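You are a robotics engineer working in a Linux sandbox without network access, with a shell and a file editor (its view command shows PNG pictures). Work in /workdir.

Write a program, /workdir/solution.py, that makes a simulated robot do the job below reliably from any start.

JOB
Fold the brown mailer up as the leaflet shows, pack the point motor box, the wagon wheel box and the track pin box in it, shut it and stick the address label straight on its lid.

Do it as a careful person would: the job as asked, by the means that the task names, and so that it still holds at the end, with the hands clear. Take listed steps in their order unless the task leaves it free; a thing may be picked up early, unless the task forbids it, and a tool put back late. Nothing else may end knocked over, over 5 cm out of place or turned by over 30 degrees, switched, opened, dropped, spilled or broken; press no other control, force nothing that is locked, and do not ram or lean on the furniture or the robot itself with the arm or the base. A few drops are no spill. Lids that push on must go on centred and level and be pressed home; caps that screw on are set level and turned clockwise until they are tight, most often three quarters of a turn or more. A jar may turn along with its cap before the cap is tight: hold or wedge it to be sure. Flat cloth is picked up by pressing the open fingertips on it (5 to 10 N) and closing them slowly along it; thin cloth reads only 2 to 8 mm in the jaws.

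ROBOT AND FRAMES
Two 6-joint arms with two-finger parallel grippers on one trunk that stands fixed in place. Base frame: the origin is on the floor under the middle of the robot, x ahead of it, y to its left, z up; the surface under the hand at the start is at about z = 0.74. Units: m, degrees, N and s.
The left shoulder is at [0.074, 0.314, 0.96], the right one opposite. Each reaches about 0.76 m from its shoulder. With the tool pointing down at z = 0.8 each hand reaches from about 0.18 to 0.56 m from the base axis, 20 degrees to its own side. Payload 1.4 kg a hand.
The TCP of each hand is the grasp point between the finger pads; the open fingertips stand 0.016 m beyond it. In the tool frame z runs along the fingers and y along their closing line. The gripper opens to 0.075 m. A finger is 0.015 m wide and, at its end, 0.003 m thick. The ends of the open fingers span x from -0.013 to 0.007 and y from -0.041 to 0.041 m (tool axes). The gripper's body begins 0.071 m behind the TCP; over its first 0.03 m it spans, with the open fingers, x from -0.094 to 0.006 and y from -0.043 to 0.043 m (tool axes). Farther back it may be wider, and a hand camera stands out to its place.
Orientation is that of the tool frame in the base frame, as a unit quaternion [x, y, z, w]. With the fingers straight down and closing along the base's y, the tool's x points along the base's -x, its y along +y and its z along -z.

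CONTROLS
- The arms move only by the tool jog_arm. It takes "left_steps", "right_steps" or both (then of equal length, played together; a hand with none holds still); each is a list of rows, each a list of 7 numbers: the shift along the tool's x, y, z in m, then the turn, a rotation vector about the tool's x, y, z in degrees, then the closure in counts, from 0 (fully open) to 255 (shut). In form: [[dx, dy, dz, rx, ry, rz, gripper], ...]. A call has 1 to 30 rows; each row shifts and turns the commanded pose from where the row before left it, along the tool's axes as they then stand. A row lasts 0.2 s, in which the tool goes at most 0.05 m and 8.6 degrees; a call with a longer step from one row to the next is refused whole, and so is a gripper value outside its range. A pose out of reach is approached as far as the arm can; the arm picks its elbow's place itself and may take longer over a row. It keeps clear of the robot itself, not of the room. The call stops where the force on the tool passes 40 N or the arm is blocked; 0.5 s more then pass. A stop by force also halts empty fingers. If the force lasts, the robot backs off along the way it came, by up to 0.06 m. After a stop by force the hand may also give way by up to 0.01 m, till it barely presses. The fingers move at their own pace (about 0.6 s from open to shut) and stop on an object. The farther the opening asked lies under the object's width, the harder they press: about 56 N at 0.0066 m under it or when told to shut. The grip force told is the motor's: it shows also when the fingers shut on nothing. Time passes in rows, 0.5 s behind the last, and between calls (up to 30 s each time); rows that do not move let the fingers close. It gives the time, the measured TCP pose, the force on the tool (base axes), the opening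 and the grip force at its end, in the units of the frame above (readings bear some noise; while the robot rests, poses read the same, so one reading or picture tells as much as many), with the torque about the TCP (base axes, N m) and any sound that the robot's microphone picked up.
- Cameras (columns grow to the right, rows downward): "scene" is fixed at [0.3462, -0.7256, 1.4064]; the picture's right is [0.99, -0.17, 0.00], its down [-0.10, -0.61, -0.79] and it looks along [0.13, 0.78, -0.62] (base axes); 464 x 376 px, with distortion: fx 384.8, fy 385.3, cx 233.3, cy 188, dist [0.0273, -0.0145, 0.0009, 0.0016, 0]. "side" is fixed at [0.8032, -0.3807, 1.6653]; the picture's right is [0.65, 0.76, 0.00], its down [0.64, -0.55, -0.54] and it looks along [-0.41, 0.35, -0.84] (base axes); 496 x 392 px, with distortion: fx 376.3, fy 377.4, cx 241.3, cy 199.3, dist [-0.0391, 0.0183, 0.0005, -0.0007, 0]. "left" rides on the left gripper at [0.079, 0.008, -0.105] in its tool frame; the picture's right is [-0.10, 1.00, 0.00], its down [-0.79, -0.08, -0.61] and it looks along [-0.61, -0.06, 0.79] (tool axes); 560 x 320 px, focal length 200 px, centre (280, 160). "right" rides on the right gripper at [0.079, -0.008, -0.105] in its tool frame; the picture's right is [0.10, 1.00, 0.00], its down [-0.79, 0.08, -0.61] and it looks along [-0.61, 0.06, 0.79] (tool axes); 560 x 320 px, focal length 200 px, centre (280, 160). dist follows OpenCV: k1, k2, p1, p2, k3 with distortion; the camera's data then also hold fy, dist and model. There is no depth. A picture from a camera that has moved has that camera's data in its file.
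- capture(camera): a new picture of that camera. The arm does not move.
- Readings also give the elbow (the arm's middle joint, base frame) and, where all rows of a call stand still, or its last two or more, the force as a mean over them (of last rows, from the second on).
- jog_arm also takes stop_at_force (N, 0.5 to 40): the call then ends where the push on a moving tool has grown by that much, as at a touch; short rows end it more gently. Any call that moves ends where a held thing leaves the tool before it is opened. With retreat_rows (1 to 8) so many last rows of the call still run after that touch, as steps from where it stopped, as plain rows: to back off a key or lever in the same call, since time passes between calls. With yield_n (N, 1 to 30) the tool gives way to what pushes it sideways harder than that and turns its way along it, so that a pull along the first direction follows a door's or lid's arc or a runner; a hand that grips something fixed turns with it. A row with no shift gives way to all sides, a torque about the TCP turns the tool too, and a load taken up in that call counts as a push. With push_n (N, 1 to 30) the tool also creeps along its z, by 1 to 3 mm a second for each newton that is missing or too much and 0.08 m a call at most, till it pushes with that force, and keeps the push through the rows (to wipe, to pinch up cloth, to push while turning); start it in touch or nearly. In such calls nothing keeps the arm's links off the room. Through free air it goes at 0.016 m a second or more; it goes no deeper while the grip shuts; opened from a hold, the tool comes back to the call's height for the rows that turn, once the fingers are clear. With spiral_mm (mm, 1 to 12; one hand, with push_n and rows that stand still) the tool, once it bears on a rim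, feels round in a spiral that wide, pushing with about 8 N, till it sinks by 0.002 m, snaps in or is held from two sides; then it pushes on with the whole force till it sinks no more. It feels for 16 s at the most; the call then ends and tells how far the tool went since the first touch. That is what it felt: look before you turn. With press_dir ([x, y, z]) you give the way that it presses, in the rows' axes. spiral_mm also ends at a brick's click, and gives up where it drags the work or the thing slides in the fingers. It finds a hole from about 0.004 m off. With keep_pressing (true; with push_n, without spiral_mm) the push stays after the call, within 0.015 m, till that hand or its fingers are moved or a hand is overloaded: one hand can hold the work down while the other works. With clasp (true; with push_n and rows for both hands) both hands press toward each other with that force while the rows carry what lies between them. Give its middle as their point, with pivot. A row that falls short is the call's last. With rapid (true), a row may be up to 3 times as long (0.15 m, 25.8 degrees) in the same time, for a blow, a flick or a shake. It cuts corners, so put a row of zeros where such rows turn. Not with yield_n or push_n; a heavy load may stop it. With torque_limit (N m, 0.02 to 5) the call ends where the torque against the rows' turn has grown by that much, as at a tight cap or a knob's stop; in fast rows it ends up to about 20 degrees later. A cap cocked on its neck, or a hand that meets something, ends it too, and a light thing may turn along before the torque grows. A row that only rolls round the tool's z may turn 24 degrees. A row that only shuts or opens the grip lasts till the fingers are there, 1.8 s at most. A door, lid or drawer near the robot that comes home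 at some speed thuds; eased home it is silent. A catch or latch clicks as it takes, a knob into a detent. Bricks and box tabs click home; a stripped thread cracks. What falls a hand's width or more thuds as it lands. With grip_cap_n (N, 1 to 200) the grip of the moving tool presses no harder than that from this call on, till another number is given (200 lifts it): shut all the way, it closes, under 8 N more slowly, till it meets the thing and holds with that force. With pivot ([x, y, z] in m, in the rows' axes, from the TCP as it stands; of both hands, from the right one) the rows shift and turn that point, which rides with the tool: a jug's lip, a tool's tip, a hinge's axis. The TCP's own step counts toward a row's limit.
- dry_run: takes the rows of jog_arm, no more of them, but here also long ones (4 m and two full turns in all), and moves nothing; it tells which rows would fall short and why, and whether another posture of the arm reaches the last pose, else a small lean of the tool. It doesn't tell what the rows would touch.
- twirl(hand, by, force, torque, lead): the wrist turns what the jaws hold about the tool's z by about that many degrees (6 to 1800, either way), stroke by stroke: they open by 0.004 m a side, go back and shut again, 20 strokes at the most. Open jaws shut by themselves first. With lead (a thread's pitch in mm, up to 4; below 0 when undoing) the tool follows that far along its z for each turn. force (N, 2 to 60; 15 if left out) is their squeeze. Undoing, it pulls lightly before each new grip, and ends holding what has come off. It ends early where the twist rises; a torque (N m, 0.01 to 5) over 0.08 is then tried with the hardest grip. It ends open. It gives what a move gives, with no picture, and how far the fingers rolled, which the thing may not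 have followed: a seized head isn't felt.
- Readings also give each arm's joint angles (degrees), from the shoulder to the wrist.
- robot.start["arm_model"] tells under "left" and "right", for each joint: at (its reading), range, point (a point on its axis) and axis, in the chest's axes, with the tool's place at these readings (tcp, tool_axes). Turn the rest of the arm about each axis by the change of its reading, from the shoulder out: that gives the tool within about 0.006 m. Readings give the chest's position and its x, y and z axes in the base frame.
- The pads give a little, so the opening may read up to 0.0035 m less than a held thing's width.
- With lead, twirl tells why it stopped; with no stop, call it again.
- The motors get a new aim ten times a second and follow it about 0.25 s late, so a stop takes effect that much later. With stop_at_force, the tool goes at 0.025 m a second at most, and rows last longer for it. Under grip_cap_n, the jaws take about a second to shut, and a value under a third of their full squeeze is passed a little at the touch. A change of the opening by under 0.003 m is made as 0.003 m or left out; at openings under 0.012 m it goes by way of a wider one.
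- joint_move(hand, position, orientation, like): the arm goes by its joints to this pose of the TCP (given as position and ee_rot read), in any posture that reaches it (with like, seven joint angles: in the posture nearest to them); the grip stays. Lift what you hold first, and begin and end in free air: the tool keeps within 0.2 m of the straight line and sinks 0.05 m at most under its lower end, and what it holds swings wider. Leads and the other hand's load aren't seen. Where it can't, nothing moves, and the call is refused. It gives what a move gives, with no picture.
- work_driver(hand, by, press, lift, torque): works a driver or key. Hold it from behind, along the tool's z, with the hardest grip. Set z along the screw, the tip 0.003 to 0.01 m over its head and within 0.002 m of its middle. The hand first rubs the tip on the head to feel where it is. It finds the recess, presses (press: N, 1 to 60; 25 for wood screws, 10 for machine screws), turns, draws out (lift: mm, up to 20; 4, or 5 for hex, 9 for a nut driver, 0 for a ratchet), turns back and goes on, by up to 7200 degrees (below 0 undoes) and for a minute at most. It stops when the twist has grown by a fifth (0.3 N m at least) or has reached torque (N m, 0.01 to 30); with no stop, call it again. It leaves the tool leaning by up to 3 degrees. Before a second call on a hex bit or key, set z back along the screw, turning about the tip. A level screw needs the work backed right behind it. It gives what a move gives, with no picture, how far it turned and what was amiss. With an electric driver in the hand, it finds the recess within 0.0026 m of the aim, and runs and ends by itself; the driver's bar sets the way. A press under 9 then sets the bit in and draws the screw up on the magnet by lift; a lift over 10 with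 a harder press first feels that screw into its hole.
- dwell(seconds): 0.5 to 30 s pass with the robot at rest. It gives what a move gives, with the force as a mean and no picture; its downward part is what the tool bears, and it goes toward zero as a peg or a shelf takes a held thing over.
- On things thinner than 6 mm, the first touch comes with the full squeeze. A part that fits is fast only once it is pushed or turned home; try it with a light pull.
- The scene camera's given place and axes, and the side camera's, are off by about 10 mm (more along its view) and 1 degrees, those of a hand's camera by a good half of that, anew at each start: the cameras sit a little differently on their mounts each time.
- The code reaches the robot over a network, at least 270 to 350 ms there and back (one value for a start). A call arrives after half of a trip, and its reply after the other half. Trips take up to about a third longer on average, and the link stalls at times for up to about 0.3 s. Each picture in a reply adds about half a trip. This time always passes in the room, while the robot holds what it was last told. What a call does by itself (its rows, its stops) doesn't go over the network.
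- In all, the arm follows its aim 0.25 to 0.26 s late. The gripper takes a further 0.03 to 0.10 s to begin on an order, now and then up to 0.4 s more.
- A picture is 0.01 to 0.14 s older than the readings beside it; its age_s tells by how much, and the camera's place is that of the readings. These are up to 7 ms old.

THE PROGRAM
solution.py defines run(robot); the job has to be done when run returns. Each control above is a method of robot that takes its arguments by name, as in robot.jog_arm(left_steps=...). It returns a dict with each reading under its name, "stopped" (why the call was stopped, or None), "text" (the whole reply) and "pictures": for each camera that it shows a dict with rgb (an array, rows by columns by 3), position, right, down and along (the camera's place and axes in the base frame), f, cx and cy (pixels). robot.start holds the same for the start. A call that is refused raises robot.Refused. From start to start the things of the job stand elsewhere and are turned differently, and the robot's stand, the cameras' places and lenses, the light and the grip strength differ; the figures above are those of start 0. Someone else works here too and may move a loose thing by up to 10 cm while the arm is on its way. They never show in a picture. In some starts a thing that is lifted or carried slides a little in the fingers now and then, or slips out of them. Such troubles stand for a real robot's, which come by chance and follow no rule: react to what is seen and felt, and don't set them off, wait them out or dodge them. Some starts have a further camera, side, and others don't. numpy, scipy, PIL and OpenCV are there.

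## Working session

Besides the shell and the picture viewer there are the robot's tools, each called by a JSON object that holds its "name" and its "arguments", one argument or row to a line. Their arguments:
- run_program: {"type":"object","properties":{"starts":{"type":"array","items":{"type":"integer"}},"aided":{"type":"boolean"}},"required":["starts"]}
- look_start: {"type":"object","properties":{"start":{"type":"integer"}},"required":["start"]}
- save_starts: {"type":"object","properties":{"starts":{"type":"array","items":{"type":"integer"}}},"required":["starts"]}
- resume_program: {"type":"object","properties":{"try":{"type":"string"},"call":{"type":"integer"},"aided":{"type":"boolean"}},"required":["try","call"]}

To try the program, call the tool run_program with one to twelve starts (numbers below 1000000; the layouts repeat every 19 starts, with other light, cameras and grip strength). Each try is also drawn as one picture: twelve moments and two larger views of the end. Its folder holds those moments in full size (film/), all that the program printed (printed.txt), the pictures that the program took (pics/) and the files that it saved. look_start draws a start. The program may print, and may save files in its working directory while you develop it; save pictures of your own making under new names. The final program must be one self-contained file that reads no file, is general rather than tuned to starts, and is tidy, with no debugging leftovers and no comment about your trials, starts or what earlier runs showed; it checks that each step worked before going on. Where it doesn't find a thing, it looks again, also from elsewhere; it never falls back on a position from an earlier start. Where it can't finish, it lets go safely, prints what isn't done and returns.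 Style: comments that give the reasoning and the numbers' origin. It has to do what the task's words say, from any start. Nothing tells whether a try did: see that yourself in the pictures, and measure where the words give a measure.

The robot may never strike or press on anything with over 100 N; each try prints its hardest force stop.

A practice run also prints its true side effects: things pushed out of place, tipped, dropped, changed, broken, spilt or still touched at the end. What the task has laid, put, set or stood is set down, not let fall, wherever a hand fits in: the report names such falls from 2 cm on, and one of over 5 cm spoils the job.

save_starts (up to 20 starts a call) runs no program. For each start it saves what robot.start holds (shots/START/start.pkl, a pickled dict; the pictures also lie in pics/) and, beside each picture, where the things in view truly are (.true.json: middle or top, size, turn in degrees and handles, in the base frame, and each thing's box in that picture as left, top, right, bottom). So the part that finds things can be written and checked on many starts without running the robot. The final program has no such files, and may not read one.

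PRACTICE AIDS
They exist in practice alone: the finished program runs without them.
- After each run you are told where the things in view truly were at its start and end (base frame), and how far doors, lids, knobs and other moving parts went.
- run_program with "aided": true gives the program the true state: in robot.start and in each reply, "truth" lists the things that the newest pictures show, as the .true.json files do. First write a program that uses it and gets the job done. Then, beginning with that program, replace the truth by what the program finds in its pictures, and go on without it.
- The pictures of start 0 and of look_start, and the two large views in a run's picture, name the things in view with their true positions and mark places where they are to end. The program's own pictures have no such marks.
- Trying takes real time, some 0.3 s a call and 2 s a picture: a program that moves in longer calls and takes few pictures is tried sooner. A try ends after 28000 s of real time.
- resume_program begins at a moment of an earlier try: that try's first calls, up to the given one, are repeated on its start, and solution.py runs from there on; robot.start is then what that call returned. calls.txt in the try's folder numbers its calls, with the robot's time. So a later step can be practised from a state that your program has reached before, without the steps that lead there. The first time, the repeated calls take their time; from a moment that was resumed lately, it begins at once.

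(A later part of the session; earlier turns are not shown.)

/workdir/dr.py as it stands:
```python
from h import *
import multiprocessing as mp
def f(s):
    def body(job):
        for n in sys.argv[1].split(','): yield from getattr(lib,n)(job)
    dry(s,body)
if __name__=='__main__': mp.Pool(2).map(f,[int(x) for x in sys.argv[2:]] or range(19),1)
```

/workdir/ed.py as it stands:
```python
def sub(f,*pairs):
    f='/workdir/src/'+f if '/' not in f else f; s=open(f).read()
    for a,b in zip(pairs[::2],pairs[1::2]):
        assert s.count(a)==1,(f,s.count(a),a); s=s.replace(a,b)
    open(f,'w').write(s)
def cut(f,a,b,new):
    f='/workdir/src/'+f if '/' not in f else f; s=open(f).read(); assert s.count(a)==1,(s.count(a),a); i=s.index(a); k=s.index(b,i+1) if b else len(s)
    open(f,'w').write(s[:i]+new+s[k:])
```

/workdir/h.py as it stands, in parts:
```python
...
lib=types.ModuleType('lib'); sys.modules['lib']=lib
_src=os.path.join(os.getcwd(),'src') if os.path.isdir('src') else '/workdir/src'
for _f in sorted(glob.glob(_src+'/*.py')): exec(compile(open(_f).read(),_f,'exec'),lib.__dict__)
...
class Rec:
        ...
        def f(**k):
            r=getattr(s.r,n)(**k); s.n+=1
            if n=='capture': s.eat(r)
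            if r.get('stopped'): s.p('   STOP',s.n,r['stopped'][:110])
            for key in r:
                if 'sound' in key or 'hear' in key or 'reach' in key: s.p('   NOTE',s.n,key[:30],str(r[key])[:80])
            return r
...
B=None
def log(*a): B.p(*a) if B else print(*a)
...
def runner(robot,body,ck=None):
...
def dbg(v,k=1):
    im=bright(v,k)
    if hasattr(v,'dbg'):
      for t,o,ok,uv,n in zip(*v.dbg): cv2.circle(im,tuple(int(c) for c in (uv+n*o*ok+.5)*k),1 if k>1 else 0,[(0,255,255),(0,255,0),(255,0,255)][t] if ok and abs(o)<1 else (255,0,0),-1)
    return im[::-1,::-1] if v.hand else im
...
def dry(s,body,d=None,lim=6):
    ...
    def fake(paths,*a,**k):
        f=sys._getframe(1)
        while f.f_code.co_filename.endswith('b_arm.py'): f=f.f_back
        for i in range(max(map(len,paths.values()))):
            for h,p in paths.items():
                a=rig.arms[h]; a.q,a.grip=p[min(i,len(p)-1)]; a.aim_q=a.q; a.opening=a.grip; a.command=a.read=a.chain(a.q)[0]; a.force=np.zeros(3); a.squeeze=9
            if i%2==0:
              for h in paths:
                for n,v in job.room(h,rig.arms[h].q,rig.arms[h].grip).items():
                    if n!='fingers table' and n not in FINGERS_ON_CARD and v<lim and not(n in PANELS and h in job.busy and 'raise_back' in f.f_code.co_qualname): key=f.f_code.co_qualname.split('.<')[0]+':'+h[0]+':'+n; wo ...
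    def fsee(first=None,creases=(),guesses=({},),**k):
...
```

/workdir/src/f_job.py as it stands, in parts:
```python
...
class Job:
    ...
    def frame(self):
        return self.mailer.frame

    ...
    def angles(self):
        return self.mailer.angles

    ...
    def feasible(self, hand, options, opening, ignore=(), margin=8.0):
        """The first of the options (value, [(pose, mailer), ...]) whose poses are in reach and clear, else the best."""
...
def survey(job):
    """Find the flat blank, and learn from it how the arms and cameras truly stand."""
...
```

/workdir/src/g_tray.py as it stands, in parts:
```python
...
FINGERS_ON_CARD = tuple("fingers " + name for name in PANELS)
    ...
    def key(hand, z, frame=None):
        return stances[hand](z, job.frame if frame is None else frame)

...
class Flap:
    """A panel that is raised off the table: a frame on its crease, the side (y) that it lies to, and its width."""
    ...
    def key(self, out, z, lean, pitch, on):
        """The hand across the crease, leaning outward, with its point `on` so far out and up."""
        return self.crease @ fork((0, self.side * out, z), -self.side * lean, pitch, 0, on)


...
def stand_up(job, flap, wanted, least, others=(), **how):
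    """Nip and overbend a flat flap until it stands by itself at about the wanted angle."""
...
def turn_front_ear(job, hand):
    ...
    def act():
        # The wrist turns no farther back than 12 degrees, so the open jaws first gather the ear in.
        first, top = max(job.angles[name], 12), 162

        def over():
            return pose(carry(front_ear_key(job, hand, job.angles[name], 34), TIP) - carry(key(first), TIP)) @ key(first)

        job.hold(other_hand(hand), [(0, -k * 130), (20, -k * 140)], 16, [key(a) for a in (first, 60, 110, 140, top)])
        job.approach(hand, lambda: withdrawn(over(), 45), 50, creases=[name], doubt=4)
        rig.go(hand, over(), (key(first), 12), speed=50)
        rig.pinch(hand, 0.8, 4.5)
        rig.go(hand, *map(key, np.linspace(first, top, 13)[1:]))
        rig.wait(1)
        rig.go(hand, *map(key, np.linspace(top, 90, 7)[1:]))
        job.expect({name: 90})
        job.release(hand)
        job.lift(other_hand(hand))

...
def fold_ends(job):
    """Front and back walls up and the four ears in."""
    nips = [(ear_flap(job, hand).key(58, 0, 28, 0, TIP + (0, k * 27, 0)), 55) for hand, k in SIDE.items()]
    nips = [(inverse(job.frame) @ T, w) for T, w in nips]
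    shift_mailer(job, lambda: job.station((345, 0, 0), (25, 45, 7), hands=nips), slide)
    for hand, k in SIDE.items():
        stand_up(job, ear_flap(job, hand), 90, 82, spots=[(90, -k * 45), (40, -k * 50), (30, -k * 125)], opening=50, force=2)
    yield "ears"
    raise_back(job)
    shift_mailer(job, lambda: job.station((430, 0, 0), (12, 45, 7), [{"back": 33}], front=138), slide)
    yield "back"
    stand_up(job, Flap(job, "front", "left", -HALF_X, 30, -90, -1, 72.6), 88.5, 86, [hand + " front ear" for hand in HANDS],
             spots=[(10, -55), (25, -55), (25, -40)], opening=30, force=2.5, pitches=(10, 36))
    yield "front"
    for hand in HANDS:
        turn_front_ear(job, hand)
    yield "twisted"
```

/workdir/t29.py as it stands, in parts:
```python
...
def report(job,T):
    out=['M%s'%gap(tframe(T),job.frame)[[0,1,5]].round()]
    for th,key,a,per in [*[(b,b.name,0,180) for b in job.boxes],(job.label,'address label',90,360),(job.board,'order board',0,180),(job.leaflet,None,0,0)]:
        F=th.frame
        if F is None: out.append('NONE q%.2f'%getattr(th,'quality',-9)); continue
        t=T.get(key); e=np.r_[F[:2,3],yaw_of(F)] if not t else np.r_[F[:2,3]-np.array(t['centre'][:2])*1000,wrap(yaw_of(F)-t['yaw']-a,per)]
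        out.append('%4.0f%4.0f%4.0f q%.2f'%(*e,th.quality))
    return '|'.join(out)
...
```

```bash
cd /workdir; python3 - <<'E'
from ed import *
cut('g_tray.py','    stand_up(job, Flap(job, "front"','    yield "front"','''    hand = "left" if job.frame[1, 3] > -5 else "right"
    k = SIDE[hand]
    stand_up(job, Flap(job, "front", hand, -HALF_X, 30 * k, -90 * k, -k, 72.6), 88.5, 86, [h + " front ear" for h in HANDS],
             spots=[(10, -55 * k), (25, -55 * k), (25, -40 * k)], opening=30, force=2.5, pitches=(10, 36))
''')
sub('g_tray.py','''        # The wrist turns no farther back than 12 degrees, so the open jaws first gather the ear in.
        first, top = max(job.angles[name], 12), 162
''','''        # The wrist does not turn as far back as the ear stands, so the closing jaws first gather the ear in.
        options = [(a, [(key(a), job.mailer)]) for a in max(job.angles[name], 0) + np.arange(0, 45, 4)]
        first, top = 4 + job.feasible(hand, options, 12, FINGERS_ON_CARD), 162
''')
sub('/workdir/h.py',"'raise_back' in f.f_code.co_qualname)","f.f_code.co_qualname.split('.')[0] in('raise_back','slide'))")
E
export OMP_NUM_THREADS=1 OPENBLAS_NUM_THREADS=1; time python3 dr.py fold_ends 0 2 5 7 9 17 2>&1 | sed -E 's/ front\([^)]*\) twisted\([^)]*\)//' | cut -c1-250
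cat > solution.py <<'E'
import os; os.environ['OPENBLAS_NUM_THREADS']='1'
import sys; sys.path.insert(0,'/workdir')
import h as H
from h import *
cv2.setNumThreads(1)
def body(job):
    survey(job); log('res',job.rig.dbg.max(),len(job.rig.dbg)); import t29; log(t29.report(job,H.B.T)); yield 'cal'
    yield from fold_ends(job)
def run(robot): runner(robot,body)
E
```

```text
0 ears(345,0,0) back(430,0,0) | 
2 ears(345,0,0) back(430,-22,0) | 
5 ears(345,-11,0) back(430,-34,4) | 
7 ears(345,22,0) back(430,56,0) | 
9 ears(345,0,0) back(424,-68,5) | 
17 ears(351,-22,0) back(445,-101,2) | 
real	0m28.377s
user	0m55.724s
sys	0m0.119s
```

{"name": "run_program", "arguments": {
  "starts": [19,25,29,36],
  "aided": true
}}

```text
start 19: the program ran to its end; ended at 330 s after 236 calls; force stops 0; side effects: none; picture: runs/074_start19/film.png
truly, at the start (base frame, m): brown mailer middle [0.381, -0.015, 0.741], turned -90.0 degrees; point motor box middle [0.573, 0.392, 0.754], turned -5.0 degrees; brown mailer inside top [0.385, -0.015, 0.743], turned -90.0 degrees; wagon wheel box middle [0.565, 0.311, 0.754], turned -5.0 degrees; track pin box middle [0.557, 0.229, 0.754], turned -5.0 degrees; address label middle [0.507, -0.368, 0.815], turned -97.0 degrees; brown mailer front wall middle [0.288, -0.016, 0.741], turned to 0.0 degrees (shut 90.0, open 0.0); brown mailer right front ear middle [0.291, -0.131, 0.741], turned to -0.0 degrees (shut 90.0, open 0.0); brown mailer right outer wall middle [0.382, -0.145, 0.741], turned to -0.0 degrees (shut 90.0, open 0.0); brown mailer right wall top middle [0.383, -0.185, 0.741], turned to 0.0 degrees (shut 90.0, open 0.0); brown mailer left front ear middle [0.289, 0.099, 0.741], turned to -0.0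 degrees (shut 90.0, open 0.0); brown mailer right inner wall middle [0.383, -0.225, 0.741], turned to 0.0 degrees (shut 90.0, open 0.0); brown mailer right back ear middle [0.474, -0.13, 0.741], turned to 0.0 degrees (shut 90.0, open 0.0); brown mailer back wall middle [0.474, -0.015, 0.741], turned to -0.0 degrees (shut 90.0, open 0.0); brown mailer left outer wall middle [0.38, 0.115, 0.741], turned to -0.0 degrees (shut 90.0, open 0.0); brown mailer left wall top middle [0.38, 0.154, 0.741], turned to 0.0 degrees (shut 90.0, open 0.0)
truly, at the end (base frame, m): brown mailer middle [0.36, 0.002, 0.742], turned -89.0 degrees; point motor box middle [0.573, 0.392, 0.754], turned -5.0 degrees; brown mailer inside top [0.364, 0.002, 0.743], turned -89.0 degrees; wagon wheel box middle [0.565, 0.311, 0.754], turned -5.0 degrees; track pin box middle [0.557, 0.229, 0.754], turned -5.0 degrees; address label middle [0.507, -0.368, 0.815], turned -97.0 degrees; brown mailer right outer wall middle [0.363, -0.128, 0.741], turned to -0.0 degrees (shut 90.0, open 0.0); brown mailer right wall top middle [0.364, -0.168, 0.742], turned to 0.6 degrees (shut 90.0, open 0.0); brown mailer right back ear middle [0.455, -0.111, 0.742], turned to 0.2 degrees (shut 90.0, open 0.0); brown mailer left back ear middle [0.449, 0.088, 0.766], turned to 103.7 degrees (shut 90.0, open 0.0); brown mailer right inner wall middle [0.365, -0.207, 0.742], turned to -0.1 degrees (shut 90.0, open 0.0); brown mailer right front ear middle [0.271, -0.115, 0.742], turned to 0.2 degrees (shut 90.0, open 0.0); brown mailer back wall middle [0.453, 0.005, 0.741], turned to 0.0 degrees (shut 90.0, open 0.0); brown mailer left lid wing middle [0.541, 0.116, 0.742], turned to 0.1 degrees (shut 90.0, open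 0.0); brown mailer left outer wall middle [0.357, 0.132, 0.742], turned to 0.0 degrees (shut 90.0, open 0.0); brown mailer right lid wing middle [0.547, -0.102, 0.742], turned to 0.2 degrees (shut 90.0, open 0.0)
truly, parts that move: brown mailer front wall turns from 90 (shut) to 0 (open) degrees: 0 at the start, 0 to 0.1 on the way, 0 at the end; brown mailer right front ear turns from 90 (shut) to 0 (open) degrees: -0 at the start, -0 to 0.2 on the way, 0.2 at the end; brown mailer right outer wall turns from 90 (shut) to 0 (open) degrees: -0 at the start, -0 to -0 on the way, -0 at the end; brown mailer right wall top turns from 90 (shut) to 0 (open) degrees: 0 at the start, 0 to 0.8 on the way, 0.6 at the end; brown mailer left front ear turns from 90 (shut) to 0 (open) degrees: -0 at the start, -0 to -0 on the way, 0 at the end; brown mailer right inner wall turns from 90 (shut) to 0 (open) degrees: 0 at the start, -0.1 to 0 on the way, -0.1 at the end; brown mailer right back ear turns from 90 (shut) to 0 (open) degrees: 0 at the start, 0 to 0.3 on the way, 0.2 at the end; brown mailer back wall turns from 90 (shut) to 0 (open) degrees: -0 at the start, -0 to -0 on the way, 0 at the end

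start 25: the program ran to its end; ended at 432 s after 281 calls; force stops 2, the hardest at 42 N; side effects: none; picture: runs/074_start25/film.png
truly, at the start (base frame, m): brown mailer middle [0.265, -0.067, 0.741], turned -111.0 degrees; point motor box middle [0.327, 0.282, 0.754], turned 124.0 degrees; brown mailer inside top [0.269, -0.068, 0.743], turned -111.0 degrees; wagon wheel box middle [0.395, 0.328, 0.754], turned 124.0 degrees; track pin box middle [0.463, 0.374, 0.754], turned 124.0 degrees; address label middle [0.375, -0.424, 0.815], turned -68.0 degrees; brown mailer front wall middle [0.179, -0.034, 0.741], turned to 0.0 degrees (shut 90.0, open 0.0); brown mailer back wall middle [0.352, -0.1, 0.741], turned to -0.0 degrees (shut 90.0, open 0.0); brown mailer left outer wall middle [0.311, 0.055, 0.741], turned to -0.0 degrees (shut 90.0, open 0.0); brown mailer left front ear middle [0.22, 0.073, 0.741], turned to -0.0 degrees (shut 90.0, open 0.0); brown mailer left back ear middle [0.392, 0.008, 0.741], turned to 0.0 degrees (shut 90.0, open 0.0); brown mailer right outer wall middle [0.219, -0.189, 0.741], turned to -0.0 degrees (shut 90.0, open 0.0); brown mailer left inner wall middle [0.339, 0.129, 0.741], turned to 0.0 degrees (shut 90.0, open 0.0); brown mailer left wall top middle [0.325, 0.092, 0.741], turned to 0.0 degrees (shut 90.0, open 0.0); brown mailer right back ear middle [0.31, -0.207, 0.741], turned to 0.0 degrees (shut 90.0, open 0.0); brown mailer right wall top middle [0.205, -0.226, 0.741], turned to 0.0 degrees (shut 90.0, open 0.0)
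truly, at the end (base frame, m): brown mailer middle [0.312, -0.05, 0.742], turned -100.0 degrees; point motor box middle [0.327, 0.282, 0.754], turned 124.0 degrees; brown mailer inside top [0.316, -0.051, 0.743], turned -100.0 degrees; wagon wheel box middle [0.395, 0.328, 0.754], turned 124.0 degrees; track pin box middle [0.463, 0.374, 0.754], turned 124.0 degrees; address label middle [0.375, -0.424, 0.815], turned -68.0 degrees; brown mailer right back ear middle [0.366, -0.151, 0.782], turned to 89.4 degrees (shut 90.0, open 0.0); brown mailer right lid wing middle [0.451, -0.186, 0.816], turned to 0.5 degrees (shut 90.0, open 0.0); brown mailer back wall middle [0.397, -0.065, 0.763], turned to 35.6 degrees (shut 90.0, open 0.0); brown mailer right outer wall middle [0.289, -0.178, 0.742], turned to 0.3 degrees (shut 90.0, open 0.0); brown mailer lid middle [0.47, -0.078, 0.816], turned to -0.5 degrees (shut 90.0, open 0.0); brown mailer right wall top middle [0.283, -0.217, 0.742], turned to 0.4 degrees (shut 90.0, open 0.0); brown mailer right inner wall middle [0.276, -0.256, 0.742], turned to 0.0 degrees (shut 90.0, open 0.0); brown mailer right front ear middle [0.202, -0.148, 0.742], turned to 0.5 degrees (shut 90.0, open 0.0); brown mailer tuck flap middle [0.541, -0.091, 0.866], turned to 0.0 degrees (shut 90.0, open 0.0); brown mailer left back ear middle [0.397, 0.026, 0.782], turned to 90.7 degrees (shut 90.0, open 0.0)
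truly, parts that move: brown mailer front wall turns from 90 (shut) to 0 (open) degrees: 0 at the start, -0.1 to 0.7 on the way, 0.2 at the end; brown mailer back wall turns from 90 (shut) to 0 (open) degrees: -0 at the start, -0 to 85.2 on the way, 35.6 at the end; brown mailer left outer wall turns from 90 (shut) to 0 (open) degrees: -0 at the start, -0 to 0.1 on the way, 0 at the end; brown mailer left front ear turns from 90 (shut) to 0 (open) degrees: -0 at the start, -0 to 0.4 on the way, 0.3 at the end; brown mailer left back ear turns from 90 (shut) to 0 (open) degrees: 0 at the start, 0 to 165.9 on the way, 90.7 at the end; brown mailer right outer wall turns from 90 (shut) to 0 (open) degrees: -0 at the start, -0.1 to 0.4 on the way, 0.3 at the end; brown mailer left inner wall turns from 90 (shut) to 0 (open) degrees: 0 at the start, 0 to 0 on the way, -0 at the end; brown mailer left wall top turns from 90 (shut) to 0 (open) degrees: 0 at the start, 0 to 0.5 on the way, 0.5 at the end

start 29: the program ran to its end; ended at 471 s after 275 calls; force stops 0; side effects: none; picture: runs/074_start29/film.png
truly, at the start (base frame, m): brown mailer middle [0.404, -0.066, 0.741], turned -109.0 degrees; point motor box middle [0.59, 0.319, 0.754], turned 55.0 degrees; brown mailer inside top [0.408, -0.067, 0.743], turned -109.0 degrees; wagon wheel box middle [0.657, 0.271, 0.754], turned 55.0 degrees; track pin box middle [0.723, 0.224, 0.754], turned 55.0 degrees; address label middle [0.527, -0.417, 0.815], turned -69.0 degrees; brown mailer right outer wall middle [0.362, -0.189, 0.741], turned to -0.0 degrees (shut 90.0, open 0.0); brown mailer right wall top middle [0.35, -0.227, 0.741], turned to 0.0 degrees (shut 90.0, open 0.0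); brown mailer right front ear middle [0.28, -0.146, 0.741], turned to -0.0 degrees (shut 90.0, open 0.0); brown mailer right inner wall middle [0.337, -0.264, 0.741], turned to 0.0 degrees (shut 90.0, open 0.0); brown mailer right back ear middle [0.454, -0.205, 0.741], turned to 0.0 degrees (shut 90.0, open 0.0); brown mailer front wall middle [0.316, -0.036, 0.741], turned to 0.0 degrees (shut 90.0, open 0.0); brown mailer back wall middle [0.492, -0.096, 0.741], turned to -0.0 degrees (shut 90.0, open 0.0); brown mailer right lid wing middle [0.543, -0.229, 0.741], turned to 0.0 degrees (shut 90.0, open 0.0); brown mailer lid middle [0.579, -0.125, 0.741], turned to -0.0 degrees (shut 90.0, open 0.0); brown mailer left front ear middle [0.355, 0.072, 0.741], turned to -0.0 degrees (shut 90.0, open 0.0)
truly, at the end (base frame, m): brown mailer middle [0.456, 0.008, 0.767], turned -102.0 degrees; point motor box middle [0.59, 0.319, 0.754], turned 55.0 degrees; brown mailer inside top [0.46, 0.007, 0.767], turned -102.0 degrees; wagon wheel box middle [0.657, 0.271, 0.754], turned 55.0 degrees; track pin box middle [0.723, 0.224, 0.754], turned 55.0 degrees; address label middle [0.527, -0.417, 0.815], turned -69.0 degrees; brown mailer right inner wall middle [0.413, -0.197, 0.767], turned to -0.0 degrees (shut 90.0, open 0.0); brown mailer right wall top middle [0.421, -0.159, 0.767], turned to 0.3 degrees (shut 90.0, open 0.0); brown mailer left front ear middle [0.434, 0.13, 0.827], turned to -1.4 degrees (shut 90.0, open 0.0); label feeder middle [0.567, -0.402, 0.777], turned -69.0 degrees; brown mailer left inner wall middle [0.498, 0.212, 0.767], turned to -0.1 degrees (shut 90.0, open 0.0); brown mailer right front ear middle [0.388, -0.096, 0.827], turned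 to -1.1 degrees (shut 90.0, open 0.0); brown mailer left wall top middle [0.49, 0.174, 0.767], turned to 0.4 degrees (shut 90.0, open 0.0); brown mailer right outer wall middle [0.429, -0.12, 0.767], turned to 0.0 degrees (shut 90.0, open 0.0); brown mailer left outer wall middle [0.482, 0.135, 0.767], turned to 0.0 degrees (shut 90.0, open 0.0); brown mailer right back ear middle [0.52, -0.097, 0.769], turned to 92.0 degrees (shut 90.0, open 0.0)
truly, parts that move: brown mailer right outer wall turns from 90 (shut) to 0 (open) degrees: -0 at the start, -0 to 0.4 on the way, 0 at the end; brown mailer right wall top turns from 90 (shut) to 0 (open) degrees: 0 at the start, 0 to 1.1 on the way, 0.3 at the end; brown mailer right front ear turns from 90 (shut) to 0 (open) degrees: -0 at the start, -9.1 to 0.4 on the way, -1.1 at the end; brown mailer right inner wall turns from 90 (shut) to 0 (open) degrees: 0 at the start, -0.1 to 0 on the way, -0 at the end; brown mailer right back ear turns from 90 (shut) to 0 (open) degrees: 0 at the start, 0 to 163.7 on the way, 92 at the end; brown mailer front wall turns from 90 (shut) to 0 (open) degrees: 0 at the start, 0 to 139.6 on the way, 73 at the end; brown mailer back wall turns from 90 (shut) to 0 (open) degrees: -0 at the start, -0 to 91.7 on the way, 30 at the end; brown mailer right lid wing turns from 90 (shut) to 0 (open) degrees: 0 at the start, 0 to 0.4 on the way, 0.3 at the end

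start 36: the program ran to its end; ended at 350 s after 215 calls; force stops 1, the hardest at 45 N; side effects: none; picture: runs/074_start36/film.png
truly, at the start (base frame, m): brown mailer middle [0.442, -0.122, 0.741], turned -106.0 degrees; point motor box middle [0.484, 0.228, 0.754], turned 111.0 degrees; brown mailer inside top [0.446, -0.123, 0.743], turned -106.0 degrees; wagon wheel box middle [0.56, 0.258, 0.754], turned 111.0 degrees; track pin box middle [0.636, 0.288, 0.754], turned 111.0 degrees; address label middle [0.525, -0.422, 0.815], turned -117.0 degrees; brown mailer right front ear middle [0.322, -0.207, 0.741], turned to -0.0 degrees (shut 90.0, open 0.0); brown mailer right outer wall middle [0.406, -0.247, 0.741], turned to -0.0 degrees (shut 90.0, open 0.0); brown mailer front wall middle [0.353, -0.096, 0.741], turned to 0.0 degrees (shut 90.0, open 0.0); brown mailer right wall top middle [0.395, -0.285, 0.741], turned to 0.0 degrees (shut 90.0, open 0.0); brown mailer right inner wall middle [0.384, -0.323, 0.741], turned to 0.0 degrees (shut 90.0, open 0.0); brown mailer right back ear middle [0.498, -0.258, 0.741], turned to 0.0 degrees (shut 90.0, open 0.0); brown mailer back wall middle [0.531, -0.147, 0.741], turned to -0.0 degrees (shut 90.0, open 0.0); brown mailer left front ear middle [0.385, 0.014, 0.741], turned to -0.0 degrees (shut 90.0, open 0.0); brown mailer left outer wall middle [0.477, 0.003, 0.741], turned to -0.0 degrees (shut 90.0, open 0.0); brown mailer right lid wing middle [0.589, -0.277, 0.741], turned to 0.0 degrees (shut 90.0, open 0.0)
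truly, at the end (base frame, m): brown mailer middle [0.384, -0.03, 0.741], turned -96.0 degrees; point motor box middle [0.488, 0.264, 0.754], turned 103.0 degrees; brown mailer inside top [0.388, -0.031, 0.743], turned -96.0 degrees; wagon wheel box middle [0.568, 0.284, 0.754], turned 103.0 degrees; track pin box middle [0.647, 0.303, 0.754], turned 103.0 degrees; address label middle [0.525, -0.422, 0.815], turned -117.0 degrees; brown mailer left inner wall middle [0.405, 0.178, 0.742], turned to 0.0 degrees (shut 90.0, open 0.0); brown mailer left wall top middle [0.401, 0.139, 0.742], turned to 0.1 degrees (shut 90.0, open 0.0); order board middle [0.566, 0.284, 0.743], turned 103.0 degrees; brown mailer left front ear middle [0.305, 0.093, 0.742], turned to 0.0 degrees (shut 90.0, open 0.0); brown mailer left outer wall middle [0.397, 0.099, 0.741], turned to -0.0 degrees (shut 90.0, open 0.0); brown mailer left back ear middle [0.487, 0.075, 0.744], turned to 6.1 degrees (shut 90.0, open 0.0); brown mailer right inner wall middle [0.364, -0.238, 0.742], turned to -0.0 degrees (shut 90.0, open 0.0); label feeder middle [0.563, -0.442, 0.777], turned -117.0 degrees; brown mailer front wall middle [0.292, -0.021, 0.742], turned to 0.1 degrees (shut 90.0, open 0.0); brown mailer left lid wing middle [0.578, 0.06, 0.742], turned to 0.5 degrees (shut 90.0, open 0.0)
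truly, parts that move: brown mailer right front ear turns from 90 (shut) to 0 (open) degrees: -0 at the start, -0 to 0.1 on the way, 0.1 at the end; brown mailer right outer wall turns from 90 (shut) to 0 (open) degrees: -0 at the start, -0.1 to -0 on the way, -0 at the end; brown mailer front wall turns from 90 (shut) to 0 (open) degrees: 0 at the start, 0 to 0.1 on the way, 0.1 at the end; brown mailer right wall top turns from 90 (shut) to 0 (open) degrees: 0 at the start, 0 to 1 on the way, 0.7 at the end; brown mailer right inner wall turns from 90 (shut) to 0 (open) degrees: 0 at the start, -0.1 to 0 on the way, -0 at the end; brown mailer right back ear turns from 90 (shut) to 0 (open) degrees: 0 at the start, 0 to 0.1 on the way, 0.1 at the end; brown mailer back wall turns from 90 (shut) to 0 (open) degrees: -0 at the start, -0 to 0.1 on the way, 0 at the end; brown mailer left front ear turns from 90 (shut) to 0 (open) degrees: -0 at the start, -0 to 0.1 on the way, 0 at the end
```

```bash
cd /workdir && ls && wc -l src/*.py h.py ops.py && cat sl && ls runs | tail -8
```

```text
__pycache__
cal0.pkl
data.py
dev.py
dr.py
ed.py
exp_front.py
fing.py
flat.py
h.py
kin.py
lay.py
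lay2.py
ops.py
pics
runs
shots
show.sh
sl
solution.py
src
src_old
start0
t1.py
t10.py
t11.py
t12.py
t13.py
t14.py
t15.py
t16.py
t17.py
t18.py
t19.py
t2.py
t20.py
t21.py
t22.py
t23.py
t24.py
t25.py
t26.py
t27.py
t28.py
t29.py
t3.py
t30.py
t4.py
t5.py
t6.py
t7.py
t8.py
t9.py
tools.py
v
   209 src/a_geom.py
   354 src/b_arm.py
    54 src/c_mailer.py
   152 src/d2_things.py
   282 src/d_see.py
   105 src/e_room.py
   294 src/f_job.py
   307 src/g_tray.py
   133 h.py
   330 ops.py
  2220 total
#!/bin/bash
# sl RUN [n] [start] [grep -v pattern]
for d in /workdir/runs/$(printf %03d $((10#$1)))_start${3:-*}; do echo "== $(basename $d)"; grep -v '^ *[~^]' $d/log.txt | grep -Ev "${4:-ZZZZ}" | cut -c1-170 | tail -${2:-30}; done
073_start1
073_start10
073_start12
073_start6
074_start19
074_start25
074_start29
074_start36
```

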